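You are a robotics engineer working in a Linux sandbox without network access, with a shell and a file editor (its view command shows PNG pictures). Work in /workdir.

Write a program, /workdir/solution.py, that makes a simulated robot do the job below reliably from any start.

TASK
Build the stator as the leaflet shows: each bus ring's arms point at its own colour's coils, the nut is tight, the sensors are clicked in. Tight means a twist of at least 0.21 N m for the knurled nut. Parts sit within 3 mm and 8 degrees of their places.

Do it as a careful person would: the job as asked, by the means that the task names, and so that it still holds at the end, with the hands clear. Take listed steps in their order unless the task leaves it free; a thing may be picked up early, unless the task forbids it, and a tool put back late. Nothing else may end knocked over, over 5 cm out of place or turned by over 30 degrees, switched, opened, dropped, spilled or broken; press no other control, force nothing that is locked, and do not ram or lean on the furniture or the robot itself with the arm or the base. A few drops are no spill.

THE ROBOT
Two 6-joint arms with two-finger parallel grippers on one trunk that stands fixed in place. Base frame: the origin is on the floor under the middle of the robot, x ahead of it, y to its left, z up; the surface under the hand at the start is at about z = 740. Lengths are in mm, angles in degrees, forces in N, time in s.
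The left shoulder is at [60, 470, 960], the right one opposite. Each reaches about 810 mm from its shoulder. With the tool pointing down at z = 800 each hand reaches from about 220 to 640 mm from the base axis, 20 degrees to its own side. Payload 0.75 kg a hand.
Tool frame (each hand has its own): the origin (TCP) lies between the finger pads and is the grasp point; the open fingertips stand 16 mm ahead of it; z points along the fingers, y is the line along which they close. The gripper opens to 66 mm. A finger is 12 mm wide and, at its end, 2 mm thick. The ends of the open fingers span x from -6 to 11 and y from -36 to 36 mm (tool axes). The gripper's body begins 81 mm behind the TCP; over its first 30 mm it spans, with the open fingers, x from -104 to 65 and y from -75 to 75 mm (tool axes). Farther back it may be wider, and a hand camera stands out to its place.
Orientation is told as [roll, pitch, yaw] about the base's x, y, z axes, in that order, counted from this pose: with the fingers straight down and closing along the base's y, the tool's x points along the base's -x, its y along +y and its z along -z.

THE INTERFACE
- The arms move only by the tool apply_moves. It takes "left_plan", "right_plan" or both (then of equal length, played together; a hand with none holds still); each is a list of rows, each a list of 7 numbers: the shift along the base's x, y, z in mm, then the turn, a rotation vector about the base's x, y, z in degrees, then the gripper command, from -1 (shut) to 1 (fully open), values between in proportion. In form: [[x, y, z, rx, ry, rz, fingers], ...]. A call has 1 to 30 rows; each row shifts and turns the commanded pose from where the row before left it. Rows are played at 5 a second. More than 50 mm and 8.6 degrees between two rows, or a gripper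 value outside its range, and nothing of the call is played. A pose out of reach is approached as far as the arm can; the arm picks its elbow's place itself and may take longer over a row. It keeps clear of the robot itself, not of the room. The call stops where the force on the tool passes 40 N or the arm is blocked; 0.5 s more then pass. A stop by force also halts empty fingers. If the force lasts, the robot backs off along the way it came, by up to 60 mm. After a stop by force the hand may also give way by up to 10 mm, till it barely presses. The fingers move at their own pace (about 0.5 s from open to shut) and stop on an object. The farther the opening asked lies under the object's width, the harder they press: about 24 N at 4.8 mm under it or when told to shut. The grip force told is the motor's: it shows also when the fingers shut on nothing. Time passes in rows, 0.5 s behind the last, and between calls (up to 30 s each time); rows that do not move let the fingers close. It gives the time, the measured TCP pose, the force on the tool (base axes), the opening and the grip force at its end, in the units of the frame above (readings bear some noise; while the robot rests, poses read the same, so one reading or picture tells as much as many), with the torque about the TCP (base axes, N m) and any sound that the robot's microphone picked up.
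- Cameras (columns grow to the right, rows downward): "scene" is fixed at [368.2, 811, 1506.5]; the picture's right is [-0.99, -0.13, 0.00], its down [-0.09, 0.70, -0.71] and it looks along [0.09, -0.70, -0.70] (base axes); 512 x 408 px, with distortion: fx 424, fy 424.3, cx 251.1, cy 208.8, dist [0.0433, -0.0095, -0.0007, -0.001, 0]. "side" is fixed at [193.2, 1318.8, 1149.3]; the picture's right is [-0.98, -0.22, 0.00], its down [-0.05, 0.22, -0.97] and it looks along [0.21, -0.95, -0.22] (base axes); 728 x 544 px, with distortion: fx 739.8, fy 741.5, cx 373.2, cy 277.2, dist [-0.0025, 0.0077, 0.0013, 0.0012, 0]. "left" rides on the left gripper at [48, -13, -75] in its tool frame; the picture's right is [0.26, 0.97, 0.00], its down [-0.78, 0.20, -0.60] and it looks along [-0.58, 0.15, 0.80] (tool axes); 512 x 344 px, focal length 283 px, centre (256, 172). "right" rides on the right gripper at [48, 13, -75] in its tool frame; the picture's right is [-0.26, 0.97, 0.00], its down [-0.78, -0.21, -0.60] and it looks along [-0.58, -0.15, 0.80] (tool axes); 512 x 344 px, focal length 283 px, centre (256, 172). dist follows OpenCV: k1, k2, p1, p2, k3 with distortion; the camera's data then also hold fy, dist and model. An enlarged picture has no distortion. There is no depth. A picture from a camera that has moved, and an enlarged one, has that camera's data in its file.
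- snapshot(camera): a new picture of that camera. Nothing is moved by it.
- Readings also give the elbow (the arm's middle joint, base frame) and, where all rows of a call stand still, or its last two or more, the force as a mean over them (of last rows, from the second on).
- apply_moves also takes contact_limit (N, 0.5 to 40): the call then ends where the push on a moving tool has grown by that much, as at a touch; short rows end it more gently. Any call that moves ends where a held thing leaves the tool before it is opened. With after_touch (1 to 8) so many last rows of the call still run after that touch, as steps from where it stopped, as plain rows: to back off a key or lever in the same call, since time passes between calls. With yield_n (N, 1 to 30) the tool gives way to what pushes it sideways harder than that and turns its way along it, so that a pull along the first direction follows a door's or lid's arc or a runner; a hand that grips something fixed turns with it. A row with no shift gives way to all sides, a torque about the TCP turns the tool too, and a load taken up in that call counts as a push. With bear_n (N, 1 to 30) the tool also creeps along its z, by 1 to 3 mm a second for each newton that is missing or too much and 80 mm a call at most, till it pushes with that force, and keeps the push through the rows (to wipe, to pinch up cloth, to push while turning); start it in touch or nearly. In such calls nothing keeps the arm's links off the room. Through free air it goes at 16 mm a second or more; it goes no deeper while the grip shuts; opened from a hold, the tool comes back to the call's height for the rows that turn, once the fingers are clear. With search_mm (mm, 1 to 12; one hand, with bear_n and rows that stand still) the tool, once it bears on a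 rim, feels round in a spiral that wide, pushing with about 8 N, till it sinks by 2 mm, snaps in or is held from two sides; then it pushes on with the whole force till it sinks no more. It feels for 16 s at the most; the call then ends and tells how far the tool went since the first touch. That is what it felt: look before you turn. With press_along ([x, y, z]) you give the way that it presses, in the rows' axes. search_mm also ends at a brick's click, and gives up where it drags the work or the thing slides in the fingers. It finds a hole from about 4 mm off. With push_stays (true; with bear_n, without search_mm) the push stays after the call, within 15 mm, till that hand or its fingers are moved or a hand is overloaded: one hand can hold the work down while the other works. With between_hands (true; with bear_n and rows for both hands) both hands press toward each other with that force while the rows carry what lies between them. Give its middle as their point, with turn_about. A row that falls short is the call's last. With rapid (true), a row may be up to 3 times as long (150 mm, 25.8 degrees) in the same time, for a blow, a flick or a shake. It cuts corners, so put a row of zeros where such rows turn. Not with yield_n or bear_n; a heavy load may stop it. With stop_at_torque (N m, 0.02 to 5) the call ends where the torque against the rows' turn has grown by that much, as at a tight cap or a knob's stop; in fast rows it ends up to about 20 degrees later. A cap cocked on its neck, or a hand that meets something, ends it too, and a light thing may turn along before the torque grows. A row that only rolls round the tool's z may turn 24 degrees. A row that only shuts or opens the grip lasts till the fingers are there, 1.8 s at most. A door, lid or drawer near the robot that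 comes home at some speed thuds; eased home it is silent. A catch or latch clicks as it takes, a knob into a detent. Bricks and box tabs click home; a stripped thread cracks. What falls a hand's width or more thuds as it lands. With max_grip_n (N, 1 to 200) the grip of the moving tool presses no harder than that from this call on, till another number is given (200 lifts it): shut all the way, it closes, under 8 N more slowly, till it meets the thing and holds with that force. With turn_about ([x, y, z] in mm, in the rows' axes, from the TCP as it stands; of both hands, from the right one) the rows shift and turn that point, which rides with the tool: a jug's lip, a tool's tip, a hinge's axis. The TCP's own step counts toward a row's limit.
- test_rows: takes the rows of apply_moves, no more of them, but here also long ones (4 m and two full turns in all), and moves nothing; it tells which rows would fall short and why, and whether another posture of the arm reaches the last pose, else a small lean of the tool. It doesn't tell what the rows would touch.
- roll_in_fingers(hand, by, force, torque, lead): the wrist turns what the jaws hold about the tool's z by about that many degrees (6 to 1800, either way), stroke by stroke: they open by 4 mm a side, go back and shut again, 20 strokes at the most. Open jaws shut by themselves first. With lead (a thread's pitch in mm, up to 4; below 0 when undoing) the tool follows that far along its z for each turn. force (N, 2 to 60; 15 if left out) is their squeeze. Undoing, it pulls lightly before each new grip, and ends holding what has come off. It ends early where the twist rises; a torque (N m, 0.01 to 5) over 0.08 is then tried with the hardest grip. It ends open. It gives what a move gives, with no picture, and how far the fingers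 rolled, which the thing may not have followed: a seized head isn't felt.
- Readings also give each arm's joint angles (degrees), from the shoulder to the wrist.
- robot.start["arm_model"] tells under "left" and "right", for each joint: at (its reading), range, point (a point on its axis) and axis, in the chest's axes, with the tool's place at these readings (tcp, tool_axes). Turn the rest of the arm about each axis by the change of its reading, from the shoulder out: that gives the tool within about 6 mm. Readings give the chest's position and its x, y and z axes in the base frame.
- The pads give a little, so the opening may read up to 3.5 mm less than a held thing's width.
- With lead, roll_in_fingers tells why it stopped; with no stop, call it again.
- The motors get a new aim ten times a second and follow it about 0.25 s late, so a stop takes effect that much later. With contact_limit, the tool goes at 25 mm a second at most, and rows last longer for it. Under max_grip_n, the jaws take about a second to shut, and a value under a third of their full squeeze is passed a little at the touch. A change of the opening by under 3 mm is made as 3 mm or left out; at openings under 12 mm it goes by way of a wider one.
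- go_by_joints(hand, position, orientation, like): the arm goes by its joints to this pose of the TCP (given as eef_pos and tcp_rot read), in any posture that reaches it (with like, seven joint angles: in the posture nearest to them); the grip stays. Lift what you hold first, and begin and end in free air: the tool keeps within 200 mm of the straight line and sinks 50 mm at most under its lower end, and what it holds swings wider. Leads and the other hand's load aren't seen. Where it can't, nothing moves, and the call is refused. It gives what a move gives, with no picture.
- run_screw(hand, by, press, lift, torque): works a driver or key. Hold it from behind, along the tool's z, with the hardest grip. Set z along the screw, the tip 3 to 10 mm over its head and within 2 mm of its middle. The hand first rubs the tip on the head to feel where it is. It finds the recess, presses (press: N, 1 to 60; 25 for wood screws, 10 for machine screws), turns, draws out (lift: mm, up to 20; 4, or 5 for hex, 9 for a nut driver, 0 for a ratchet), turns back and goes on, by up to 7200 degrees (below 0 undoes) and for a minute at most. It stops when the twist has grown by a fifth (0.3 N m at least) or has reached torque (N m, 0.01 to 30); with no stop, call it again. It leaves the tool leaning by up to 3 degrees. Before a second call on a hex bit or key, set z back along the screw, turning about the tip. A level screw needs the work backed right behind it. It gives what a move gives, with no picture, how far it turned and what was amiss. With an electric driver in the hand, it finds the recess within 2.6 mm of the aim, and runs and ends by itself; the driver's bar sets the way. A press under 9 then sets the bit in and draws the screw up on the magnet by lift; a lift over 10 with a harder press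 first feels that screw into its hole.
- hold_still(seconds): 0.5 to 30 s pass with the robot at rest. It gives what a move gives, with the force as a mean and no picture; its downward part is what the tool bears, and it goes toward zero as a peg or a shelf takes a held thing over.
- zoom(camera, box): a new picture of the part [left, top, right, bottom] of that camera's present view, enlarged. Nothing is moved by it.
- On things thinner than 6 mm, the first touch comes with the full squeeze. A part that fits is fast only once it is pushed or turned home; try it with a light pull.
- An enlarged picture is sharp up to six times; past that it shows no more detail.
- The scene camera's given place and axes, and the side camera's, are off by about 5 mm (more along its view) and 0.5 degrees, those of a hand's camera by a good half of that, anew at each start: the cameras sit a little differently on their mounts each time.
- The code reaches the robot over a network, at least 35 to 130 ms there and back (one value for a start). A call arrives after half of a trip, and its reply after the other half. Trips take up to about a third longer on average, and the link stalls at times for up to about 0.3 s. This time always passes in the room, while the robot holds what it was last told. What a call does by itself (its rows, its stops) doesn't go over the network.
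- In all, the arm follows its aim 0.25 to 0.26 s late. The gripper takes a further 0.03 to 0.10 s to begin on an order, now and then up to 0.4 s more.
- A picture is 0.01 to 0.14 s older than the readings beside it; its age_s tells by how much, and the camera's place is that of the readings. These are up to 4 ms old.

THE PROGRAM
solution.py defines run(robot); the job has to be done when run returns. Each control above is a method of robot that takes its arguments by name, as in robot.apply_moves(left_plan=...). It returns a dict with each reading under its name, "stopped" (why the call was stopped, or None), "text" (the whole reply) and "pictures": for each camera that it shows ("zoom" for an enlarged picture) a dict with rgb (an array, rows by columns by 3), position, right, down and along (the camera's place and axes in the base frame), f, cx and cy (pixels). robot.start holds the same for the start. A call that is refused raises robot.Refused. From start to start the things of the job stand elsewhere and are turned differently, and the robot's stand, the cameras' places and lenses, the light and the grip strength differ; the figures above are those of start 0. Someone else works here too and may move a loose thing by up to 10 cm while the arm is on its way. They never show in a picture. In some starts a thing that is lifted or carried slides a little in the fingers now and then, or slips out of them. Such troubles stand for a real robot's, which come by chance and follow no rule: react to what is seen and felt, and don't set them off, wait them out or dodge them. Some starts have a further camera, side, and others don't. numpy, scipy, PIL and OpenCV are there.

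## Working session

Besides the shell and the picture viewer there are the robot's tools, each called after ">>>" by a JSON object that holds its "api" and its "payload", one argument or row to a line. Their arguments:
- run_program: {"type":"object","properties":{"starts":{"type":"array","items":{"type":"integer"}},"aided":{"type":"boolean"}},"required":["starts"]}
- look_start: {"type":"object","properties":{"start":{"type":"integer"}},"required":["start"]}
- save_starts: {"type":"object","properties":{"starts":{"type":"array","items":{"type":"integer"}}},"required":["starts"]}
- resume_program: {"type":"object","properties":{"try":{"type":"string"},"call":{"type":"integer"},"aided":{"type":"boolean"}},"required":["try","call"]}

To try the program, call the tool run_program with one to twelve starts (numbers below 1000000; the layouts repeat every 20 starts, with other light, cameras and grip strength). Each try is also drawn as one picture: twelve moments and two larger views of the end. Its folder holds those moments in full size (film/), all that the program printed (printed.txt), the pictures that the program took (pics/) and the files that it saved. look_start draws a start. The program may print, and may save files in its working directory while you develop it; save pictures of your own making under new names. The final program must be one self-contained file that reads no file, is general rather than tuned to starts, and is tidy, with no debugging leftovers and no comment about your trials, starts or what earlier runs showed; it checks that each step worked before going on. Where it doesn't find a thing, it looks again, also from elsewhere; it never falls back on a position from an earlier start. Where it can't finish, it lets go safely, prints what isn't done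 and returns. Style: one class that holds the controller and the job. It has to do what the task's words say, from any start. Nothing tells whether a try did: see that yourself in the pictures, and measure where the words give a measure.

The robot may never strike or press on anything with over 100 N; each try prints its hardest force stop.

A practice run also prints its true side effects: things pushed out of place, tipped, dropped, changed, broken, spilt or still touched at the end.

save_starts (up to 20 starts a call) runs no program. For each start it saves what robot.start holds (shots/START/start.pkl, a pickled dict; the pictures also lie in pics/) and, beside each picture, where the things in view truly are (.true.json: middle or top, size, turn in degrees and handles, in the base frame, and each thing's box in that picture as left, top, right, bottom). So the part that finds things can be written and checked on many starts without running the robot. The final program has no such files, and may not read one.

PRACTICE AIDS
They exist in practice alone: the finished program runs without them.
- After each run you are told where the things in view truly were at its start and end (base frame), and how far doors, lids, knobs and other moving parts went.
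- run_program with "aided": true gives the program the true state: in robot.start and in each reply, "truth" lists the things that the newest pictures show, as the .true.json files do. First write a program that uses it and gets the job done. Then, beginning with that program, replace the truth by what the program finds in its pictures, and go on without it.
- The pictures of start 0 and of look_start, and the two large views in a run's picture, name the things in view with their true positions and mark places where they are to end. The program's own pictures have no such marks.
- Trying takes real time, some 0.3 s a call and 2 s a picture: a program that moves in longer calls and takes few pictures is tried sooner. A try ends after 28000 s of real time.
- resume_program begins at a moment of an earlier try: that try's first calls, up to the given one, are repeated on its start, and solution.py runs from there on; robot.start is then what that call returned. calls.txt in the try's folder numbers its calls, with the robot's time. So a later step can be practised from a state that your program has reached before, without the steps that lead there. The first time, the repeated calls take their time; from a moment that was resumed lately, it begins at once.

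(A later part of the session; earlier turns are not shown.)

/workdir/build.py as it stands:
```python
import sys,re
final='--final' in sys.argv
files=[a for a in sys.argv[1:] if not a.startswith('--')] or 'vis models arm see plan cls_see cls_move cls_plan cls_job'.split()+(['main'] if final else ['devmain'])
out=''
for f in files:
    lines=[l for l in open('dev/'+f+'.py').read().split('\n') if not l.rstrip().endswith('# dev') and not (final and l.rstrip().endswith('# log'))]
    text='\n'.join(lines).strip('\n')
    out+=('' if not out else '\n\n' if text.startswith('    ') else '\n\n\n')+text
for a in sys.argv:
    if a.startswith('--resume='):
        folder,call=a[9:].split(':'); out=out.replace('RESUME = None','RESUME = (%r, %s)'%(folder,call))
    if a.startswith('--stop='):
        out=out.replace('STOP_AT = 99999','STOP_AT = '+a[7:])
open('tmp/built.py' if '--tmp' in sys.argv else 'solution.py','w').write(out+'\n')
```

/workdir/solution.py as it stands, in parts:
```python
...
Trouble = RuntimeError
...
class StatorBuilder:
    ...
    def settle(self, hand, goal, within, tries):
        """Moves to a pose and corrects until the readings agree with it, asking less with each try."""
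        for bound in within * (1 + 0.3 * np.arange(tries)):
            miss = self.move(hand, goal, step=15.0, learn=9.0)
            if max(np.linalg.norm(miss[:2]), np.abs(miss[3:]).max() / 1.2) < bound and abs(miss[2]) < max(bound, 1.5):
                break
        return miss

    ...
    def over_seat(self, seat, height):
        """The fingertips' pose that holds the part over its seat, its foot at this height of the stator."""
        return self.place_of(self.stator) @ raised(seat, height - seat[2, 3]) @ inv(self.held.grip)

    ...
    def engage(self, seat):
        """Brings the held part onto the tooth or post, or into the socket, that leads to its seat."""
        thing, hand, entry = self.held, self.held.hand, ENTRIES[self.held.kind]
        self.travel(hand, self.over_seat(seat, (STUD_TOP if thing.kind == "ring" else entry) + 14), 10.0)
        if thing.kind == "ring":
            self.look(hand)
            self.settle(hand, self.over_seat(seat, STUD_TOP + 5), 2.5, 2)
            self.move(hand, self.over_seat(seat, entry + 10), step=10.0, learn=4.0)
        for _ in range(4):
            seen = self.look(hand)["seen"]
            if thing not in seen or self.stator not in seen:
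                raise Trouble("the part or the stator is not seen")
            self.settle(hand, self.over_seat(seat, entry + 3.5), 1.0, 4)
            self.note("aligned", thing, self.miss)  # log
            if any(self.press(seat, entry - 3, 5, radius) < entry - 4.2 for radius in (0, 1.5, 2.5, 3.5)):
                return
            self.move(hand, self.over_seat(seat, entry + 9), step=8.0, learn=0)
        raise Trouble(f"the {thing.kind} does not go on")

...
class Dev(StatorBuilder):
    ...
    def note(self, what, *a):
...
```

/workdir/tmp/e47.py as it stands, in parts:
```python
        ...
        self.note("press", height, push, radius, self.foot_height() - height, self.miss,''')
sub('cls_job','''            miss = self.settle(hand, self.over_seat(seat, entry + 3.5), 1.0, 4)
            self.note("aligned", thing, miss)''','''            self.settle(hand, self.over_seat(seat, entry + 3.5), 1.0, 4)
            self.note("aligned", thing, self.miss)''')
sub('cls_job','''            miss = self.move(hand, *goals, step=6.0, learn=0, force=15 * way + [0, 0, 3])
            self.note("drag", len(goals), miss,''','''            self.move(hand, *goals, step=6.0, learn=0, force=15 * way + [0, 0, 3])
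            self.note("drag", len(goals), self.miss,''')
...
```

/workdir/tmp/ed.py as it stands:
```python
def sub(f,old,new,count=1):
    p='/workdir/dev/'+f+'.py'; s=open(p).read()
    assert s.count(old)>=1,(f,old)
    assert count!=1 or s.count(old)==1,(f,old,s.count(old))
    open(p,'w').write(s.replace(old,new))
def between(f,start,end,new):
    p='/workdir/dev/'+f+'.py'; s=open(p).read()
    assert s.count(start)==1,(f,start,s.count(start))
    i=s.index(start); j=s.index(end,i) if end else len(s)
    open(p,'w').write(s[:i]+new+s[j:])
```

```bash
cd /workdir/tmp && cat > e56.py <<'EOF'
from ed import *
sub('cls_job','''            self.settle(hand, self.over_seat(seat, entry + 3.5), 1.0, 4)
            self.note("aligned", thing, self.miss)  # log
''','''            miss = self.settle(hand, self.over_seat(seat, entry + 3.5), 1.0, 4)
            self.note("aligned", thing, self.miss)  # log
            if np.linalg.norm(miss[:3]) > 6:
                raise Trouble(f"the {thing.kind} can't be lined up as it is held")
''')
EOF
python3 e56.py && cd .. && python3 build.py --final && wc -l solution.py && awk 'length>120' solution.py; sed -n 1,520p solution.py
```

```text
1994 solution.py
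"""Builds the axial stator in the leaflet's order: coils, bus rings, washer, nut, sensors.

The hand cameras find the parts by fitting their shapes to the edges in a picture. One filter learns the parts' places
and the arms' errors together. The left hand fits every part; the right hand passes on those that lie on its side.
Lengths are in mm, angles in degrees, forces in N.
"""
from contextlib import suppress
from itertools import product
from types import SimpleNamespace

import cv2
import numpy as np
from scipy.spatial.transform import Rotation

Trouble = RuntimeError


# ---- Poses and shapes

def rot(vector):
    return cv2.Rodrigues(np.radians(np.asarray(vector, float)))[0]


def rotvec(matrix):
    return np.degrees(Rotation.from_matrix(matrix[:3, :3]).as_rotvec())


def pose(position=(0, 0, 0), turn=(0, 0, 0)):
    """A 4 x 4 pose from a position and a rotation vector or matrix."""
    result = np.eye(4)
    result[:3, :3] = turn if np.ndim(turn) == 2 else rot(turn)
    result[:3, 3] = position
    return result


def flat(x, y, z, yaw=0.0):
    return pose((x, y, z), (0, 0, yaw))


def raised(frame, by):
    return pose((0, 0, by)) @ frame


def inv(frame):
    return pose(-frame[:3, :3].T @ frame[:3, 3], frame[:3, :3].T)


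def carry(frame, points):
    return np.asarray(points, float) @ frame[:3, :3].T + frame[:3, 3]


def unit(vectors):
    vectors = np.asarray(vectors, float)
    return vectors / np.maximum(np.linalg.norm(vectors, axis=-1, keepdims=True), 1e-12)


def wrap(angle, period=360.0):
    return (angle + period / 2) % period - period / 2


def yaw_of(frame):
    return float(np.degrees(np.arctan2(frame[1, 0], frame[0, 0])))


def ngon(radius, sides=36, phase=0.0):
    angles = np.radians(phase + np.arange(sides) * 360.0 / sides)
    return radius * np.c_[np.cos(angles), np.sin(angles)]


def rect(x0, x1, y0, y1):
    return np.array([[x0, y0], [x1, y0], [x1, y1], [x0, y1]], float)


def inset(polygon, by):
    """A convex, counter-clockwise polygon with every side moved inward."""
    along = unit(np.roll(polygon, -1, 0) - polygon)
    inward = np.c_[-along[:, 1], along[:, 0]]
    before = np.roll(inward, 1, 0)
    return polygon + by * (inward + before) / (1 + (inward * before).sum(1, keepdims=True))


def loft(*rings, skip=(), solid=True):
    """A convex body through (polygon, height) rings, as (edges, [planes]).

    An edge is a row of: start, end, both face normals, and whether it shows only as an outline.
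    """
    points = [np.c_[polygon, np.full(len(polygon), float(z))] for polygon, z in rings]
    count = len(points[0])
    up = np.tile([0.0, 0.0, 1.0], (count, 1))
    sides = [unit(np.cross(np.roll(a, -1, 0) - a, b - a)) for a, b in zip(points, points[1:])]
    faces = [-up] + sides + [up]
    edges = [np.c_[ring, np.roll(ring, -1, 0), faces[i], faces[i + 1], np.zeros(count)]
             for i, ring in enumerate(points) if i not in skip]
    edges += [np.c_[a, b, side, np.roll(side, 1, 0), np.full(count, count > 8)]
              for a, b, side in zip(points, points[1:], sides) if b[0, 2] - a[0, 2] > 4.4]
    stride = max(count // 12, 1)
    planes = [np.c_[side, (side * ring).sum(1)][::stride] for side, ring in zip(sides, points)]
    if stride > 1:
        planes = [plane - [0, 0, 0, 0.035] * plane for plane in planes]
    planes += [[[0, 0, -1, -rings[0][1]], [0, 0, 1, rings[-1][1]]]]
    return np.vstack(edges), [np.vstack(planes)] if solid else []


def rim(polygon, z, closed=True):
    """The edge of a hole or of a mark in a top face."""
    ring = np.c_[polygon, np.full(len(polygon), float(z))]
    up = np.tile([0.0, 0.0, 1.0], (len(ring), 1))
    edges = np.c_[ring, np.roll(ring, -1, 0), up, up, np.zeros(len(ring))]
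    return edges if closed else edges[:-1], []


def moved(frame, shape):
    """A shape taken to a pose."""
    edges, solids = shape
    turn = frame[:3, :3]
    edges = np.c_[carry(frame, edges[:, 0:3]), carry(frame, edges[:, 3:6]),
                  edges[:, 6:9] @ turn.T, edges[:, 9:12] @ turn.T, edges[:, 12]]
    return edges, [np.c_[s[:, :3] @ turn.T, s[:, 3] + s[:, :3] @ turn.T @ frame[:3, 3]] for s in solids]


def join(*shapes):
    return np.vstack([edges for edges, _ in shapes]), [s for _, solids in shapes for s in solids]


def hidden(points, eye, solids):
    """Which points have one of the convex solids between them and the eye."""
    result = np.zeros(len(points), bool)
    rays = eye - points
    start = points + 0.6 * unit(rays)
    for planes in solids:
        gap = planes[:, 3] - 0.1 - start @ planes[:, :3].T
        rate = rays @ planes[:, :3].T
        at = gap / np.where(np.abs(rate) < 1e-9, 1e-9, rate)
        enter = np.where(rate <= -1e-9, at, 0).max(1)
        leave = np.where(rate > -1e-9, at, 1).min(1)
        result |= np.maximum(enter, 0) < np.minimum(leave, 1)
    return result


# ---- Pictures

PAINTS = ("other", "mat", "red", "yellow", "blue", "copper", "pale", "dark", "holder")
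SLIDE_LIMIT, SHARP = 80, (3, 2, 1.4, 1, 0.7, 0.7)


def make_view(picture):
    """A picture without distortion, with its lens and its camera's pose as read."""
    f, cx, cy = picture["f"], picture["cx"], picture["cy"]
    rgb = picture["rgb"]
    if np.any(picture.get("dist", 0)):
        lens = np.array([[f, 0, cx], [0, picture.get("fy", f), cy], [0, 0, 1]])
        rgb = cv2.undistort(rgb, lens, np.asarray(picture["dist"], float), None,
                            np.array([[f, 0, cx], [0, f, cy], [0, 0, 1]]))
    axes = Rotation.from_matrix(np.array([picture[k] for k in ("right", "down", "along")]).T).as_matrix()
    return {"rgb": rgb, "image": cv2.GaussianBlur(rgb.astype(np.float32), (0, 0), 0.6), "f": f,
            "centre": np.array([cx, cy]) - 0.5, "pose": pose(picture["position"], axes),
            "free": np.ones(rgb.shape[:2], np.uint8)}


def project(view, points):
    points = np.asarray(points, float)
    return view["centre"] + view["f"] * points[..., :2] / np.maximum(points[..., 2:], 1.0)


def lookup(image, pixels):
    pixels = pixels.astype(np.float32)
    if pixels.ndim == 2:
        return lookup(image, pixels[:, None])[:, 0]
    return cv2.remap(image, pixels[..., 0], pixels[..., 1], cv2.INTER_LINEAR, borderMode=cv2.BORDER_REPLICATE)


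def is_free(view, pixels):
    height, width = view["free"].shape
    u, v = np.round(pixels[..., 0]).astype(int), np.round(pixels[..., 1]).astype(int)
    inside = (u > 1) & (v > 1) & (u < width - 2) & (v < height - 2)
    return inside & (view["free"][v.clip(0, height - 1), u.clip(0, width - 1)] > 0)


def edge_points(view, shape, frame, blockers=(), spacing=4.0):
    """Visible points on a shape's edges and their directions, in the shape's frame."""
    edges, solids = shape
    eye = inv(frame)[:3, 3]
    sight = unit(eye - edges[:, :3])
    first, second = (sight * edges[:, 6:9]).sum(1), (sight * edges[:, 9:12]).sum(1)
    edges = edges[np.where(edges[:, 12] > 0, first * second < 0, np.maximum(first, second) > 0.03)]
    ends = [project(view, carry(frame, edges[:, k:k + 3])) for k in (0, 3)]
    counts = np.clip(np.round(np.linalg.norm(ends[1] - ends[0], axis=1) / spacing), 1, 60).astype(int)
    which = np.repeat(np.arange(len(edges)), counts)
    share = (np.arange(len(which)) - np.repeat(np.cumsum(counts) - counts, counts) + 0.5) / counts[which]
    along = (edges[:, 3:6] - edges[:, :3])[which]
    points = edges[which, :3] + along * share[:, None]
    seen = carry(frame, points)
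    keep = is_free(view, project(view, seen)) & (seen[:, 2] > 15)
    keep[keep] = ~hidden(points[keep], eye, solids) & ~hidden(seen[keep], np.zeros(3), blockers)
    return points[keep], unit(along[keep])


def edge_normals(view, frame, points, along):
    pixels = project(view, carry(frame, points))
    tangent = unit(project(view, carry(frame, points + 0.1 * along)) - pixels)
    return pixels, np.c_[-tangent[:, 1], tangent[:, 0]]


def edge_peaks(view, pixels, normals, reach):
    """Along each normal: where the picture's edges lie, and how clear they are (0 to 1)."""
    steps = np.arange(-reach - 2, reach + 3, dtype=float)
    line = pixels[:, None] + steps[None, :, None] * normals[:, None]
    tangent = np.c_[-normals[:, 1], normals[:, 0]][:, None]
    colours = sum(lookup(view["image"], line + k * tangent) for k in (-1.2, 0, 1.2)) / 3
    slope = np.linalg.norm(colours[:, 2:] - colours[:, :-2], axis=2)
    left, middle, right = slope[:, :-2], slope[:, 1:-1], slope[:, 2:]
    peak = (middle >= left) & (middle > right) & is_free(view, line[:, 2:-2])
    places = steps[2:-2] + np.where(peak, 0.5 * (left - right) / np.minimum(left - 2 * middle + right, -1e-6), 0)
    faint = np.clip(0.12 * colours[:, 2:-2].max(2), 5, 14)
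    return places, peak * middle ** 2 / (middle ** 2 + faint ** 2)


def pixel_rates(view, frame, points, normals):
    """How far edge points move along their normals per mm and per degree of the shape's own motion."""
    seen = carry(frame, points)
    scale = view["f"] / seen[:, 2:]
    pull = np.c_[normals, -(normals * seen[:, :2]).sum(1, keepdims=True) / seen[:, 2:]] * scale @ frame[:3, :3]
    return np.c_[pull, np.radians(np.cross(points, pull))]


def offset(start, end):
    """The shift and the turn, in start's own axes, that lead from one pose to another."""
    step = inv(start) @ end
    return np.r_[step[:3, 3], rotvec(step)]


def fit_edges(view, shape, frame, spread, widths=(4, *SHARP), blockers=(), anchor=None):
    """Refines a shape's pose in the camera frame. spread is the prior's covariance about anchor."""
    anchor = frame if anchor is None else anchor
    prior = np.linalg.inv(spread if np.ndim(spread) == 2 else np.diag(np.square(spread, dtype=float)))
    result = {"pose": frame, "match": 0.0, "count": 0, "info": np.zeros((6, 6))}
    for index, width in enumerate(widths):
        if index % 3 == 0:
            points, along = edge_points(view, shape, frame, blockers)
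            if len(points) < 8:
                return result
        pixels, normals = edge_normals(view, frame, points, along)
        places, clear = edge_peaks(view, pixels, normals, int(np.ceil(3 * width)))
        rates = pixel_rates(view, frame, points, normals)
        step, away = np.zeros(6), offset(anchor, frame)
        for _ in range(3):
            votes = clear * np.exp(-0.5 * ((places - (rates @ step)[:, None]) / width) ** 2)
            total = votes.sum(1)
            target = (votes * places).sum(1) / (total + 1e-9)
            weight = total / (total + 0.25) / max(width, 1.0) ** 2
            info = rates.T @ (rates * weight[:, None])
            step = np.linalg.solve(info + prior, rates.T @ (weight * target) - prior @ away)
        frame = frame @ pose(step[:3], step[3:])
    return {"pose": frame, "match": float(votes.max(1).mean()), "count": len(points), "info": info}


def edge_layers(image, free):
    """Two pictures that tell how clear the edges are and which way they run."""
    du, dv = (cv2.Sobel(image, cv2.CV_32F, *k, scale=0.25) for k in ((1, 0), (0, 1)))
    uu, vv, uv = (du * du).sum(2), (dv * dv).sum(2), (du * dv).sum(2)
    damp = free / (uu + vv + 20.0 ** 2)
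    return [cv2.GaussianBlur(k * damp, (0, 0), 1.2) for k in (uu - vv, 2 * uv)]


def slide_search(view, shape, frame, reach, blockers=()):
    """The score and the pose, turned about the camera by up to reach pixels, at which edges meet best."""
    points, along = edge_points(view, shape, frame, blockers, spacing=3.0)
    if len(points) < 8:
        return 0.0, frame
    pixels, normals = edge_normals(view, frame, points, along)
    if "layers" not in view:
        view["layers"] = [np.pad(layer, SLIDE_LIMIT) for layer in edge_layers(view["image"], view["free"])]
    reach = int(np.clip(reach, 1, SLIDE_LIMIT))
    weights = (normals[:, 0] ** 2 - normals[:, 1] ** 2, 2 * normals[:, 0] * normals[:, 1])
    padded = np.round(pixels).astype(int) + SLIDE_LIMIT
    low, high = padded.min(0), padded.max(0) + 1
    score = 0
    for layer, weight in zip(view["layers"], weights):
        pattern = np.zeros((high - low)[::-1], np.float32)
        np.add.at(pattern, tuple((padded - low)[:, ::-1].T), weight)
        window = layer[low[1] - reach:high[1] + reach, low[0] - reach:high[0] + reach]
        score = score + cv2.matchTemplate(window, pattern, cv2.TM_CCORR)
    _, best, _, peak = cv2.minMaxLoc(score)
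    middle = np.median(pixels, 0) - view["centre"]
    before, after = unit(np.r_[middle, view["f"]]), unit(np.r_[middle + peak - reach, view["f"]])
    return best / (len(points) + 10), pose(turn=np.degrees(np.cross(before, after))) @ frame


def silhouette(view, points, margin=0.0):
    """The mask of the convex hull of these camera-frame points, grown by margin pixels."""
    mask = np.zeros(view["free"].shape, np.uint8)
    hull = cv2.convexHull(np.round(8 * project(view, points).clip(-3000, 3000)).astype(np.int32))
    cv2.fillConvexPoly(mask, hull, 1, shift=3)
    if margin:
        cv2.polylines(mask, [hull], True, 1, int(2 * margin), shift=3)
    return mask > 0


def paint(view, mat):
    """Sorts the pixels by colour, taking the bench mat's colour as neutral."""
    ratio = np.log((cv2.GaussianBlur(view["image"], (0, 0), 0.8) + 4) / (mat + 4))
    red, blue, light = ratio[..., 0] - ratio[..., 1], ratio[..., 2] - ratio[..., 1], ratio.max(2)
    tests = {"blue": (blue > 0.25) & (red < 0.05), "red": (red > 0.4) & (blue > -0.4 * red),
             "yellow": (blue < -0.3) & (red < -0.55 * blue), "copper": red > 0.28,
             "dark": light < np.where(red + blue > 0.08, -0.22, -0.42),
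             "mat": (np.abs(red) < 0.06) & (np.abs(blue) < 0.07) & (light < 0.32), "pale": light > 0.2}
    return np.select(list(tests.values()), [PAINTS.index(name) for name in tests], PAINTS.index("other"))


def on_level(view, camera, pixels, height):
    """Where the rays through these pixels come down to a height."""
    rays = np.concatenate([(pixels - view["centre"]) / view["f"], np.ones_like(pixels[..., :1])], -1) @ camera[:3, :3].T
    return camera[:3, 3] + rays * (height - camera[2, 3]) / np.minimum(rays[..., 2:], -1e-3)


# ---- The parts and the fingers

TABLE, BENCH_EDGE = 740.0, 235.0
DOWN = np.diag([-1.0, 1.0, -1.0])
COIL_RADIUS, DISC_TOP, TOOTH_TOP, BOSS_TOP, HEX_TOP, STUD_TOP = 63.5, 13.8, 41.8, 43.0, 69.5, 97.8
SOCKET_RADIUS, SOCKET_PITCH, SOCKET_TOP, SOCKET_FLOOR, SCREW_TOP = 112.0, 40.0, 24.0, 12.8, 4.0


def trapezoid(x0, x1, half0, half1):
    return np.array([[x0, -half0], [x1, -half1], [x1, half1], [x0, half0]], float)


def prism(polygon, z0, z1, **options):
    return loft((polygon, z0), (polygon, z1), **options)


def stator_shape():
    """The back iron, standing on z = 0, with its sensor tab along +x."""
    tooth, post = trapezoid(48.6, 78.35, 6.0, 14.0), ngon(11.55, 6, 30)
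    tooth = loft((tooth, DISC_TOP), (tooth, 38.8), (inset(tooth, 1.45), TOOTH_TOP))
    tab = prism(rect(72, 127.8, -59.8, 59.8), 1.8, 12.8)
    parts = [moved(flat(0, 0, 0, 15 + 30 * k), tooth) for k in range(12)]
    parts += [loft((ngon(92, 72), 3.8), (ngon(92, 72), 11.9), (ngon(90, 72), DISC_TOP)),
              loft((ngon(15.9), DISC_TOP), (ngon(15.9), 40.8), (ngon(14), BOSS_TOP)),
              loft((post, BOSS_TOP), (post, 66.3), (inset(post, 1.4), HEX_TOP)),
              loft((ngon(3.95, 24), HEX_TOP), (ngon(3.95, 24), STUD_TOP - 1), (ngon(3, 24), STUD_TOP), skip=(0, 1)),
              (tab[0][np.maximum(tab[0][:, 0], tab[0][:, 3]) > 100], tab[1])]
    socket = join(prism(rect(-8.3, 8.3, -10.3, 10.3), 13.3, SOCKET_TOP), rim(rect(-6.3, 6.3, -8.3, 8.3), SOCKET_TOP))
    return join(*parts, *[moved(flat(SOCKET_RADIUS, k * SOCKET_PITCH, 0), socket) for k in (-1, 0, 1)])


def ring_shape():
    arm = join(prism(rect(25, 50, -6, 6), 3.25, 5.7), rim(ngon(2.3, 12) + [44, 0], 5.7))
    return join(prism(ngon(26, 48), 0, 9), rim(ngon(11.85, 6, 30), 9), arm, moved(flat(0, 0, 0, 180), arm))


def holder_shape():
    pockets = [rim(rect(k - 7.7, k + 7.7, -5.7, 5.7), 13.5) for k in (-36, 0, 36)]
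    screws = [rim(ngon(3.7, 16) + [x, y], SCREW_TOP) for x in (-57, 57) for y in (-10, 10)]
    return join(prism(rect(-50, 50, -17, 17), 3, 13.5, skip=(0,)), prism(rect(-64, 64, -17, 17), 0, 3),
                *pockets, *screws)


COIL_OUTLINE, COIL_HOLE = trapezoid(-21, 21, 10.7, 22), trapezoid(-15.4, 15.4, 6.3, 14.55)
SHAPES = {
    "stator": stator_shape(),
    "coil": join(prism(COIL_OUTLINE, 22, 24), prism(COIL_OUTLINE, 0, 2), rim(COIL_HOLE, 24),
                 moved(pose(turn=(180, 0, 0)), rim(COIL_HOLE, 0)),
                 prism(inset(COIL_OUTLINE, 1), 2, 22, skip=(0, 1))),
    "ring": ring_shape(),
    "washer": join(prism(ngon(24, 48), 0, 8.1), rim(ngon(4.5, 24), 8.1)),
    "nut": join(prism(ngon(16.05, 48), 5, 14), prism(ngon(10), 0, 5, skip=(1,)), rim(ngon(4.5, 24), 14)),
    "sensor": join(prism(rect(-5, 5, -7, 7), 0, 22), prism(rect(-5.7, 5.7, -7.9, 7.9), 22, 33.9),
                   rim(ngon(2.9, 16), 33.9)),
    "holder": holder_shape(),
}

CORNERS = {kind: np.unique(edges[:, :3].round(1), axis=0) for kind, (edges, _) in SHAPES.items()}
CORES = dict(CORNERS, ring=CORNERS["ring"][np.hypot(*CORNERS["ring"][:, :2].T) < 27])
MIDDLES = {kind: (corners.min(0) + corners.max(0)) / 2 for kind, corners in CORNERS.items()}


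def apart(kind, first, second):
    """How far two poses of a part differ, its symmetries aside."""
    return np.linalg.norm(carry(first, CORNERS[kind])[:, None] - carry(second, CORNERS[kind]), axis=2).min(1).max()


def leaning(kind, up):
    """The pose of a part with its middle at the origin and this direction of its own pointing up."""
    axis = unit(np.cross(up, (0, 0, 1)) + [0, 1e-6, 0])
    return pose(turn=axis * np.degrees(np.arccos(unit(up)[2]))) @ pose(-MIDDLES[kind])


def resting(kind, up):
    lean = leaning(kind, up)
    return raised(lean, -carry(lean, CORNERS[kind])[:, 2].min())


def directions(count):
    """So many directions, spread evenly."""
    heights = np.linspace(1, -1, count)
    angles = np.pi * (3 - np.sqrt(5)) * np.arange(count)
    return np.c_[np.sqrt(1 - heights ** 2)[:, None] * np.c_[np.cos(angles), np.sin(angles)], heights]


# The faces on which a part can lie, the usual ones first, and the ways it may lean after a fall.
UPRIGHT, POCKET = np.eye(4), pose((0, 0, 3))
OTHER_UPS = {"coil": [(0.26, -0.966, 0), (-1, 0, 0), (1, 0, 0)], "washer": [(1, 0, 0)], "nut": [(1, 0, 0), (0, 0, -1)],
             "sensor": [(-1, 0, 0.035), (0, 1, 0.04)]}
RESTS = {kind: [UPRIGHT] + [resting(kind, up) for up in OTHER_UPS.get(kind, [])] for kind in SHAPES}
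USUAL_RESTS = {kind: rests if kind == "sensor" else rests[:1] for kind, rests in RESTS.items()}
SPHERE, MERIDIAN = directions(110), np.c_[ngon(1, 24)[:13, 1], np.zeros(13), ngon(1, 24)[:13, 0]]
LEANS = {kind: [leaning(kind, up) for up in ups] for kind, ups in (
    ("coil", SPHERE[SPHERE @ (0, -1, 1) > -0.07]), ("ring", SPHERE[SPHERE[:, 2] > 0.6]), ("washer", MERIDIAN[:7]),
    ("nut", MERIDIAN), ("sensor", SPHERE[SPHERE @ (-1, 1, 0) > -0.07]))}
STATOR_PIECES = {"pale": [CORNERS["stator"][(CORNERS["stator"][:, 0] > 93) & (CORNERS["stator"][:, 2] < 13)]],
                 "dark": [CORNERS["stator"][np.hypot(*CORNERS["stator"][:, :2].T) < 93]]
                 + [np.array([*product((103, 121), (y - 11, y + 11), (13, SOCKET_TOP))]) for y in (-40, 0, 40)]}
RING_ARMS = np.array([*product((*range(-48, -28, 4), *range(32, 52, 4)), (-3.5, 3.5), [5.7])])
SENSOR_DOT = np.c_[np.vstack([ngon(1.2, 4), ngon(4.7, 8)]), np.full(12, 33.9)]
PERIODS = {"stator": 360, "coil": 360, "ring": 180, "washer": 15, "nut": 15, "sensor": 180, "holder": 180}
LOOKS = {"coil": (("red", "yellow", "blue"), 150, 2600), "ring": (("red", "yellow", "blue"), 700, 3200),
         "washer": (("pale",), 600, 2800), "nut": (("yellow",), 250, 1500),
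         "sensor": (("dark",), 110, 1500), "holder": (("dark",), 1500, 8500)}

TIP = pose((2.9, 0, 17.8))


def finger_outline(opening):
    """The edges of both fingertips that stand against the background, about the middle between the tips."""
    rows = []
    for side in (-1, 1):
        inner = side * (opening / 2 + 0.4)
        near, far = np.array([5.2, inner, 0]), np.array([-5.2, inner, 0])
        outer = near + [0, side * 0.45, 0]
        rows += [np.r_[near, far], np.r_[far, far + [-2.9, 0, -20]],
                 np.r_[outer + [0.4, side * 0.8, -2], outer + [4.3, side * 7.8, -20]]]
    return np.c_[rows, np.tile([1.0, 0, 0, 1, 0, 0, 0], (6, 1))], []


def finger_hulls(opening):
    """Corner points of convex pieces that cover both fingers."""
    blade = [[5.2, 0, 0], [-5.2, 0, 0], [5.2, 0.9, 0], [-5.2, 0.9, 0],
             [17.2, 0, -55], [-13.4, 0, -55], [17.2, 22.4, -55], [-13.4, 22.4, -55], [-16, 0, -75], [-16, 22, -75]]
    root = [[x, y, z] for x, z in ((15, -55), (22.5, -62), (24, -70), (10, -80), (-14, -78)) for y in (2, 27)]
    return [(np.array(piece) + [0, opening / 2, 0]) * [1, side, 1] for piece in (blade, root) for side in (-1, 1)]


# ---- The arms

HANDS = ("left", "right")
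JOINT_AXES = np.eye(3)[[2, 1, 1, 2, 1, 2]]
JOINT_LOW, JOINT_HIGH = np.array([-120, -60, 18, -110, 12, -170]), np.array([120, 79, 150, 110, 122, 170])
STRETCHED, LEAD_LIMIT = 32.0, np.array([0.3, 1.1, 1.0, 0.5, 0.9, 0.6])
JOINT_STIFFNESS = np.array([1.4, 5.0, 4.0, 0.8, 0.8, 0.3])


def arm_geometry(model, chest):
    """The shoulder's place, and the length of the link behind each joint."""
    points = np.array([model["point"][k] for k in (1, 3, 5)] + [model["tcp"]])
    upper, fore, hand = np.linalg.norm(np.diff(points, axis=0), axis=1)
    return points[0] + chest, (0, upper, fore, 0, 0, hand)


def joint_frames(arm, joints):
    """The pose of each joint, then that of the tool."""
    frame, frames = pose(arm[0]), []
    for axis, angle, length in zip(JOINT_AXES, joints, arm[1]):
        frames.append(frame @ pose(turn=axis * angle))
        frame = frames[-1] @ pose((0, 0, length))
    return frames + [frame]


def forward(arm, joints):
    return joint_frames(arm, joints)[-1]


def inverse(arm, tool):
    """The elbow-up joint angles for tool poses; out of reach, those of the stretched arm."""
    _, upper, fore, _, _, hand = arm[1]
    x, y, z = np.moveaxis(tool[..., :3, 3] - hand * tool[..., :3, 2] - arm[0], -1, 0)
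    elbow = np.arccos(np.clip((x * x + y * y + z * z - upper ** 2 - fore ** 2) / (2 * upper * fore), -1, 1))
    shoulder = np.arctan2(np.hypot(x, y), z) - np.arctan2(fore * np.sin(elbow), upper + fore * np.cos(elbow))
    base, lean = np.arctan2(y, x), shoulder + elbow
    ahead, left, up = np.moveaxis(tool[..., :3, :3], (-2, -1), (0, 1))
    out, side = np.cos(base) * ahead + np.sin(base) * left, np.cos(base) * left - np.sin(base) * ahead
    across, along = np.cos(lean) * out - np.sin(lean) * up, np.sin(lean) * out + np.cos(lean) * up
    wrist = [np.arctan2(side[2], across[2]), np.arccos(np.clip(along[2], -1, 1)), np.arctan2(along[1], -along[0])]
    return np.degrees(np.stack([base, shoulder, elbow, *wrist], -1))


def trailing(arm, joints):
    """By how much the joints' aims must lead them against sag and friction: turning back, and turning on."""
    load = np.linalg.norm((joint_frames(arm, joints)[4][:3, 3] - arm[0])[:2]) / 500 - 1
    sag = np.array([0, -1.3 - 1.7 * load, -0.15, 0, -0.1, 0])
    friction = np.array([0.14, 0.88 + 0.9 * load, 0.38, 0.14, 0.16, 0.2])
    return np.array([sag - friction, sag + friction])


def bending(arm, joints, force):
    """By how much the joints' aims must lead them for the tool to push with a force."""
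    *frames, tool = joint_frames(arm, joints)
    torques = [frame[:3, :3] @ axis @ np.cross(tool[:3, 3] - frame[:3, 3], force)
               for frame, axis in zip(frames, JOINT_AXES)]
    return np.array(torques) / 1000 / JOINT_STIFFNESS


def limit_margins(joints):
    return np.minimum(joints - JOINT_LOW, JOINT_HIGH - joints)


def tool_pose(position, yaw, pitch=0.0):
    """Fingers down at this yaw; a positive pitch leans them away from the camera's side."""
    return pose(position, rot((0, 0, yaw)) @ rot((0, -pitch, 0)) @ DOWN)


def row_between(start, end):
    return np.r_[end[:3, 3] - start[:3, 3], rotvec(end[:3, :3] @ start[:3, :3].T)]


# ---- The bench from above, and how parts look on it

GOOD_MATCH = {"stator": 0.4, "coil": 0.45, "ring": 0.45, "washer": 0.45, "nut": 0.45, "sensor": 0.38, "holder": 0.35}
FILL = {"coil": 0.3, "ring": 0.65, "washer": 0.7, "nut": 0.6, "sensor": 0.9, "holder": 0.85}
WEAK_MATCH, SURE_MATCH, ODD_PENALTY, OWN_DARK = 0.55, 0.68, 0.07, 0.08
```

```bash
cd /workdir && sed -n 520,800p solution.py
```

```text
WEAK_MATCH, SURE_MATCH, ODD_PENALTY, OWN_DARK = 0.55, 0.68, 0.07, 0.08
CELL, MAP_CORNER, MAP_SIZE = 2.0, np.array([100.0, -760.0]), (420, 800)
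MAP_POINTS = np.stack(np.meshgrid(*[np.arange(n) for n in MAP_SIZE], indexing="ij"), -1) * CELL + MAP_CORNER
ERROR_SPREAD = np.r_[[1.3] * 6, 2.5, 2.5, 3, 0.4, 0.4, 0.01, 0.3, 0.3, 1, 0.4, 0.4, 0.4]
SLACK_SPREAD = np.array([0.05, 0.05, 0.08, 0.15, 0.15, 0.15])
SHAPE_SPREAD = np.array([0.15, 0.15, 0.25, 0.1, 0.1, 0.1])


def cells(points):
    """The map cells under these points, as an index."""
    index = np.round((np.asarray(points)[..., :2] - MAP_CORNER) / CELL).astype(int)
    return index[..., 0].clip(0, MAP_SIZE[0] - 1), index[..., 1].clip(0, MAP_SIZE[1] - 1)


def from_above(view, camera, image, height):
    """A picture laid onto the map at a height, and where the view really shows the map."""
    seen = carry(inv(camera), np.dstack([MAP_POINTS, np.full(MAP_SIZE, height)]))
    pixels = project(view, seen).clip(-9, 2000)
    steep = np.linalg.norm(seen, axis=2) < 2.2 * (camera[2, 3] - height)
    return lookup(image, pixels), is_free(view, pixels) & (seen[..., 2] > 15) & steep


def disc_centres(view, camera, radius, height, count=2):
    """The likeliest middles of a level circle."""
    image, shown = from_above(view, camera, view["image"], height)
    layers = edge_layers(image, cv2.erode(shown.astype(np.uint8), np.ones((3, 3))))
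    half = int(radius / CELL) + 2
    v, u = np.mgrid[-half:half + 1, -half:half + 1]
    ring, angle = np.abs(np.hypot(u, v) - radius / CELL) < 1, np.arctan2(v, u)
    score = sum(cv2.filter2D(layer, -1, (ring * wave(2 * angle)).astype(np.float32) / ring.sum())
                for layer, wave in zip(layers, (np.cos, np.sin)))
    peaks = np.argwhere((score >= cv2.dilate(score, np.ones((15, 15)))) & (score > 0.1))
    return [MAP_POINTS[tuple(peak)] for peak in sorted(peaks, key=lambda peak: -score[tuple(peak)])[:count]]


def rested(camera, frame, rest):
    """The pose on the bench that looks to the camera like this one in its own frame."""
    ground, eye = camera @ frame @ inv(rest), camera[:3, 3]
    sight = ground[:3, 3] - eye
    x, y, _ = eye + sight * (TABLE - eye[2]) / sight[2]
    return flat(x, y, TABLE, yaw_of(ground)) @ rest


def paint_shares(view, mask):
    counts = np.bincount(view["paint"][mask & (view["free"] > 0)], minlength=len(PAINTS))
    return dict(zip(PAINTS, counts / max(counts.sum(), 1)))


def appearance(view, kind, frame):
    """How much of a shape's place is in sight, the colours in it, those just beside it and those round it."""
    points = carry(frame, CORES[kind])
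    if points[:, 2].min() < 15:
        return 0.0, None, None, None
    scale = view["f"] / frame[2, 3]
    inside, beside, around = (silhouette(view, points, margin) for margin in (0, 1.5 + scale, 2 + 9 * scale))
    area = cv2.contourArea(cv2.convexHull(project(view, points).astype(np.float32)))
    shown = (inside & (view["free"] > 0)).sum() / max(area, 1)
    near = silhouette(view, points, 3 + 2.5 * scale) & ~beside
    return shown, paint_shares(view, inside), paint_shares(view, near), paint_shares(view, around & ~beside)


def marks(view, kind, frame):
    """What a ring's copper arms or a sensor's white dot, where they should show, add to a match or take from it."""
    points = carry(frame, RING_ARMS if kind == "ring" else SENSOR_DOT)
    pixels = project(view, points)
    free = is_free(view, pixels)
    if kind == "ring":
        copper = lookup(np.float32(view["paint"] == PAINTS.index("copper")), pixels)[free].sum()
        return 0.6 * min((copper + 2) / (free.sum() + 4) - 0.6, 0)
    if kind == "sensor" and frame[:3, 2] @ unit(points[0]) < -0.35 and free[:4].all() and free[4:].sum() > 2:
        light = lookup(view["image"], pixels).mean(1) + 1
        return float(np.interp(light[:4].mean() / np.median(light[4:][free[4:]]), (1.1, 1.9), (-0.2, 0.2)))
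    return 0.0


def marked(view, kind, fit):
    return dict(fit, match=fit["match"] + marks(view, kind, fit["pose"]))


def likeness(view, kind, fit, on_mat):
    """How much a fitted shape looks like the part itself, and the colour that it has."""
    shown, inside, beside, around = appearance(view, kind, fit["pose"])
    if shown < 0.55 or fit["count"] < 16 or (kind == "sensor" and inside["dark"] < OWN_DARK):
        return 0.0, None
    colour = max(LOOKS[kind][0], key=inside.get)
    filled = inside[colour] + 0.2 * (kind == "coil") * inside["copper"] + (kind == "sensor") * inside["holder"]
    flaws = 0.5 * max(1 - filled / FILL[kind], 0) + 0.5 * beside[colour]
    return marked(view, kind, fit)["match"] - flaws - on_mat * max(0.5 - around["mat"] - around["holder"], 0), colour


def patches(view, camera, colour, known, whole=False):
    """The middles and areas of a colour's patches on the bench; if asked, only of those that nothing cuts off."""
    mask = np.uint8((view["paint"] == PAINTS.index(colour)) & (view["free"] > 0) & ~known)
    mask = cv2.morphologyEx(mask, cv2.MORPH_OPEN, np.ones((2, 2)))
    _, labels, stats, centres = cv2.connectedComponentsWithStats(mask)
    if whole:
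        stats[labels[cv2.erode(view["free"], np.ones((5, 5)), borderValue=0) == 0]] = 0
    for count, pixel in sorted(zip(stats[1:, cv2.CC_STAT_AREA], centres[1:].tolist()), reverse=True):
        spot = on_level(view, camera, np.array(pixel), TABLE + 10)
        sight, depth = np.linalg.norm(spot - camera[:3, 3]), carry(inv(camera), spot)[2]
        if spot[0] > BENCH_EDGE and sight < min(600, 2.6 * (camera[2, 3] - TABLE)):
            yield spot, count * depth ** 3 / sight / view["f"] ** 2


# ---- The leaflet's steps, the grasps, and the ways between

PARK = {"left": (330, 520, 980), "right": (330, -520, 980)}
HARD_MARGIN, SOFT_MARGIN = np.array([3, 0.8, 3, 5, 3, 4]), np.array([10, 6, 14, 25, 15, 15])
PLATFORM = np.float32(135 * (MAP_POINTS[..., 0] < 182))
STROKE, THREAD, TIGHT = 158.0, 8.5, 0.31
LOOK_BACK = pose((0, 0, -45))
RADII = {kind: np.hypot(*corners[:, :2].T).max() for kind, corners in CORNERS.items()} | {"sensor": 19.0}
SPOTS = MAP_POINTS[::10, ::10]
DETOUR = 1.6
CARRY_STEP, BOWS = 22.0, np.vstack([np.zeros(2), ngon(40, 8), ngon(85, 8)])
STATOR_CIRCLES = np.array([[0, 0, 92], [103, -35, 35], [103, 35, 35]])


def coil_seats(*angles):
    return [flat(0, 0, DISC_TOP, angle) @ pose((COIL_RADIUS, 0, 0)) for angle in angles]


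STEPS = [("coil", "red", coil_seats(-15, 15, 165, 195)),
         ("coil", "yellow", coil_seats(45, 75, 225, 255)),
         ("coil", "blue", coil_seats(105, 135, 285, 315)),
         ("ring", "red", [flat(0, 0, BOSS_TOP, 0)]),
         ("ring", "yellow", [flat(0, 0, BOSS_TOP + 9, 60)]),
         ("ring", "blue", [flat(0, 0, BOSS_TOP + 18, 120)]),
         ("washer", None, [flat(0, 0, BOSS_TOP + 27)]),
         ("nut", None, [flat(0, 0, BOSS_TOP + 35)]),
         ("sensor", None, [flat(SOCKET_RADIUS, k * SOCKET_PITCH, SOCKET_FLOOR, 0) for k in (-1, 0, 1)])]
NEEDED = {("stator", None): 1} | {(kind, colour): len(seats) for kind, colour, seats in STEPS}
ENTRIES = {"coil": TOOTH_TOP, "ring": HEX_TOP, "washer": STUD_TOP, "nut": STUD_TOP, "sensor": SOCKET_TOP}


def headings(*angles):
    return [rot((0, 0, angle))[:, 0] for angle in angles]


def askew(*angles):
    """Lines across a lying sensor that are so far off square."""
    return [line for angle in angles for line in (rot((angle, 0, 0))[:, 1], rot((0, angle, 0))[:, 0])]


# Ways to pinch a part: its point between the pads, the lines to close along, its width, how far the tips may
# pass that point, and how much worse than the best way this is. A rough pinch only serves to fetch a part nearer.
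ROUGH = 1.5
PINCHES = {
    "coil": [((0, 0, 12), headings(0), 42, 3, 0.0), ((0, 0, 12), headings(90), 44, 1, 0.6),
             ((0, 0, 12), [(0, 0, 1)], 24, 6, 0.3)],
    "ring": [((0, 0, 4.5), headings(90), 52, 3, 0.0), ((0, 0, 4.5), headings(48, 69, 111, 132), 52, 3, 0.2)],
    "washer": [((0, 0, 4), headings(*range(0, 180, 30)), 48, 2.5, 0.0)],
    "nut": [((0, 0, 9.5), headings(*range(0, 180, 30)), 32, 5, 0.0)],
    "sensor": [((0, 0, 27), headings(90), 15.8, 4, 0.0), ((0, 0, 27), headings(0), 11.4, 4, 0.1),
               ((0, 0, 17), [(0, 0, 1)], 33.9, 4, 0.4), ((0, 0, 17), askew(-18, 18), 26, 4, ROUGH),
               ((0, 0, 17), askew(-72, -36, 36, 72), 37, 4, ROUGH + 0.5), ((0, 0, 4), askew(0), 14, 2, ROUGH)],
}
NARROWEST = {kind: 0.68 * min(pinch[2] for pinch in pinches) for kind, pinches in PINCHES.items()}


def grasps_of(kind):
    """Fingertip poses in a part's frame that suit one of its rests, with room to spare and for cramped places."""
    grasps = []
    for (spare, floor, extra), rest, pinch in product(((14, 1.5, 0), (8, 4.5, 0.9)), RESTS[kind], PINCHES[kind]):
        middle, lines, width, depth, cost = pinch
        up, height, rough = rest[2, :3], carry(rest, middle)[2], cost >= ROUGH
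        slant = 0.1 if rough else 0.35
        for line, flip, tilt in product(np.array(lines, float), (1, -1), range(-50, 51, 10)):
            if abs(line @ up) < slant and not (rough and rest is UPRIGHT):
                along = rot(flip * line * tilt) @ unit(line * (line @ up) - up)
                axes = np.c_[np.cross(flip * line, along), flip * line, along]
                lowest = 5.2 * abs(axes[:, 0] @ up) + (width + spare) / 2 * abs(line @ up)
                lift = max(floor + lowest - height - depth * along @ up, 0)
                aside = TIP[0, 3] if kind == "nut" else 0
                grasps.append(SimpleNamespace(
                    pose=pose(middle + lift * up, axes) @ pose((aside, 0, depth)), width=width,
                    opening=min(width + spare, 66), cost=cost + extra, slant=slant, rough=rough,
                    plain=not (rough or extra), final=along[2] < -0.9999 and cost < 0.3))
    return grasps


GRASPS = {kind: grasps_of(kind) for kind in PINCHES}
BODY = np.array([*product(np.linspace(-107, 62, 9), np.linspace(-75, 75, 7), [-99]),
                 *product([-138, -60, 62], np.linspace(-60, 60, 5), [-129, -170]),
                 *product([35, 62], [-30, 0, 30], [-86]), *product([-45, 45], [-45, 0, 45], [-215])])


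def finger_points(opening):
    return np.array([[x, side * (opening / 2 + y), -back]
                     for back in (0, 6, 13, 21, 30, 41, 55, 75) for side in (-1, 1)
                     for x in (-5.2 - 0.15 * back, 0, 5.2 + 0.22 * back) for y in (0, 0.9 + 0.39 * back)])


def grown(image, by):
    size = 2 * int(round(by / CELL)) + 1
    return cv2.dilate(image.astype(np.float32), cv2.getStructuringElement(cv2.MORPH_ELLIPSE, (size, size)))


def raise_heights(heights, kind, place):
    """Enters a thing into a map of heights over the bench."""
    corners = carry(place, CORNERS[kind])
    window = tuple(slice(index.min(), index.max() + 1) for index in cells(corners))
    for planes in moved(place, SHAPES[kind])[1]:
        rise = np.where(np.abs(planes[:, 2]) < 1e-6, 1e-6, planes[:, 2])
        limits = (planes[:, 3] + 0.5 - MAP_POINTS[window] @ planes[:, :2].T) / rise
        top, bottom = limits[..., rise > 0].min(-1), limits[..., rise < 0].max(-1)
        heights[window] = np.maximum(heights[window], np.where(top > bottom, top - TABLE, 0))


def clearance(heights, tips, points):
    """For each fingertip pose, how far these points of the hand stay above the height map."""
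    result = np.empty(len(tips))
    for k in range(0, len(tips), 2000):
        spots = points @ tips[k:k + 2000, :3, :3].transpose(0, 2, 1) + tips[k:k + 2000, None, :3, 3]
        result[k:k + 2000] = (spots[..., 2] - TABLE - heights[cells(spots)]).min(1)
    return result


def low_way(tips, bow, heights, open_mat, points, margin):
    """Bends a straight way sideways and lays it low over what is there. Gives the harm of a fall, and the poses."""
    tips, share = tips.copy(), np.linspace(0, 1, len(tips))[:, None]
    tips[:, :2, 3] += 4 * share * (1 - share) * bow
    tips[1:-1, 2, 3] = tips[[0, -1], 2, 3].min()
    needed = tips[:, 2, 3] + np.maximum(margin - clearance(heights, tips, points), 0)
    steps = np.r_[0, np.linalg.norm(np.diff(tips[:, :2, 3], axis=0), axis=1)]
    between = np.abs(np.subtract.outer(np.cumsum(steps), np.cumsum(steps)))
    tips[:, 2, 3] = (needed - 1.2 * np.maximum(between - CARRY_STEP, 0)).max(1)
    return steps @ (((tips[:, 2, 3] - TABLE) / 40) ** 2 + np.where(open_mat[cells(tips[:, :3, 3])], 1, 7)), tips


def evenly(tips, joints):
    """The joint angles along a way, taken at an even pace."""
    rows = np.array([row_between(a, b) for a, b in zip(tips, tips[1:])]).reshape(-1, 2, 3)
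    progress = np.r_[0, np.cumsum((np.linalg.norm(rows, axis=2) / [CARRY_STEP, 7.5]).max(1))]
    stops = np.linspace(0, progress[-1], int(progress[-1]) + 2)[1:]
    return list(np.array([np.interp(stops, progress, angles) for angles in joints.T]).T)


def cheapest(hops):
    return min(hops, key=lambda hop: hop.cost)


def to_segments(points, start, shifts):
    """The distance of each point from each straight way that begins at start."""
    away = points[:, None] - start
    share = ((away * shifts).sum(-1) / np.maximum((shifts ** 2).sum(-1), 1e-9)).clip(0, 1)
    return np.linalg.norm(away - share[..., None] * shifts, axis=-1)


class StatorBuilder:
    """Drives both arms, keeps track of what lies where, and builds the stator."""

    def __init__(self, robot):
        self.robot = robot
        start = robot.start
        self.arms = {hand: arm_geometry(start["arm_model"][hand], start["chest position"]) for hand in HANDS}
        self.sounds = ""
        self.take(start)
        self.command = dict(self.read)
        self.aim = dict(self.joints)
        self.opening = {hand: 66.0 for hand in HANDS}
        self.lead = {hand: np.zeros((2, 6)) for hand in HANDS}
        views = {hand: make_view(start["pictures"][hand]) for hand in HANDS}
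        self.lenses = {hand: {key: views[hand][key] for key in ("f", "centre", "free")} for hand in HANDS}
        self.told = {hand: inv(self.read[hand]) @ views[hand]["pose"] for hand in HANDS}
        self.mounts = {hand: inv(TIP) @ self.told[hand] for hand in HANDS}
        self.mats = {hand: np.array([125.0, 137.0, 126.0]) for hand in HANDS}
        self.last_sighted = dict(self.joints)
        self.spans = {hand: np.arange(24) + 24 * k for k, hand in enumerate(HANDS)}
        self.state = np.zeros(48)
        self.covariance = np.diag(np.tile(np.r_[ERROR_SPREAD, SLACK_SPREAD], 2) ** 2)
        self.things, self.stator, self.held = [], None, None
        self.refuted, self.shunned, self.misses, self.pulls = [], [], 0, 0
        self.unsearched = self.ground_near((470, 80), 330)
        self.mat_votes, self.pale_votes = np.zeros(MAP_SIZE), np.zeros(MAP_SIZE)
        self.bench, self.backdrop = np.zeros(MAP_SIZE, bool), np.zeros(MAP_SIZE, np.float32)
        self.parked = {hand: True for hand in HANDS}
        self.chance = np.random.default_rng(0)

    def take(self, reply):
        """Takes in the readings of a reply."""
```

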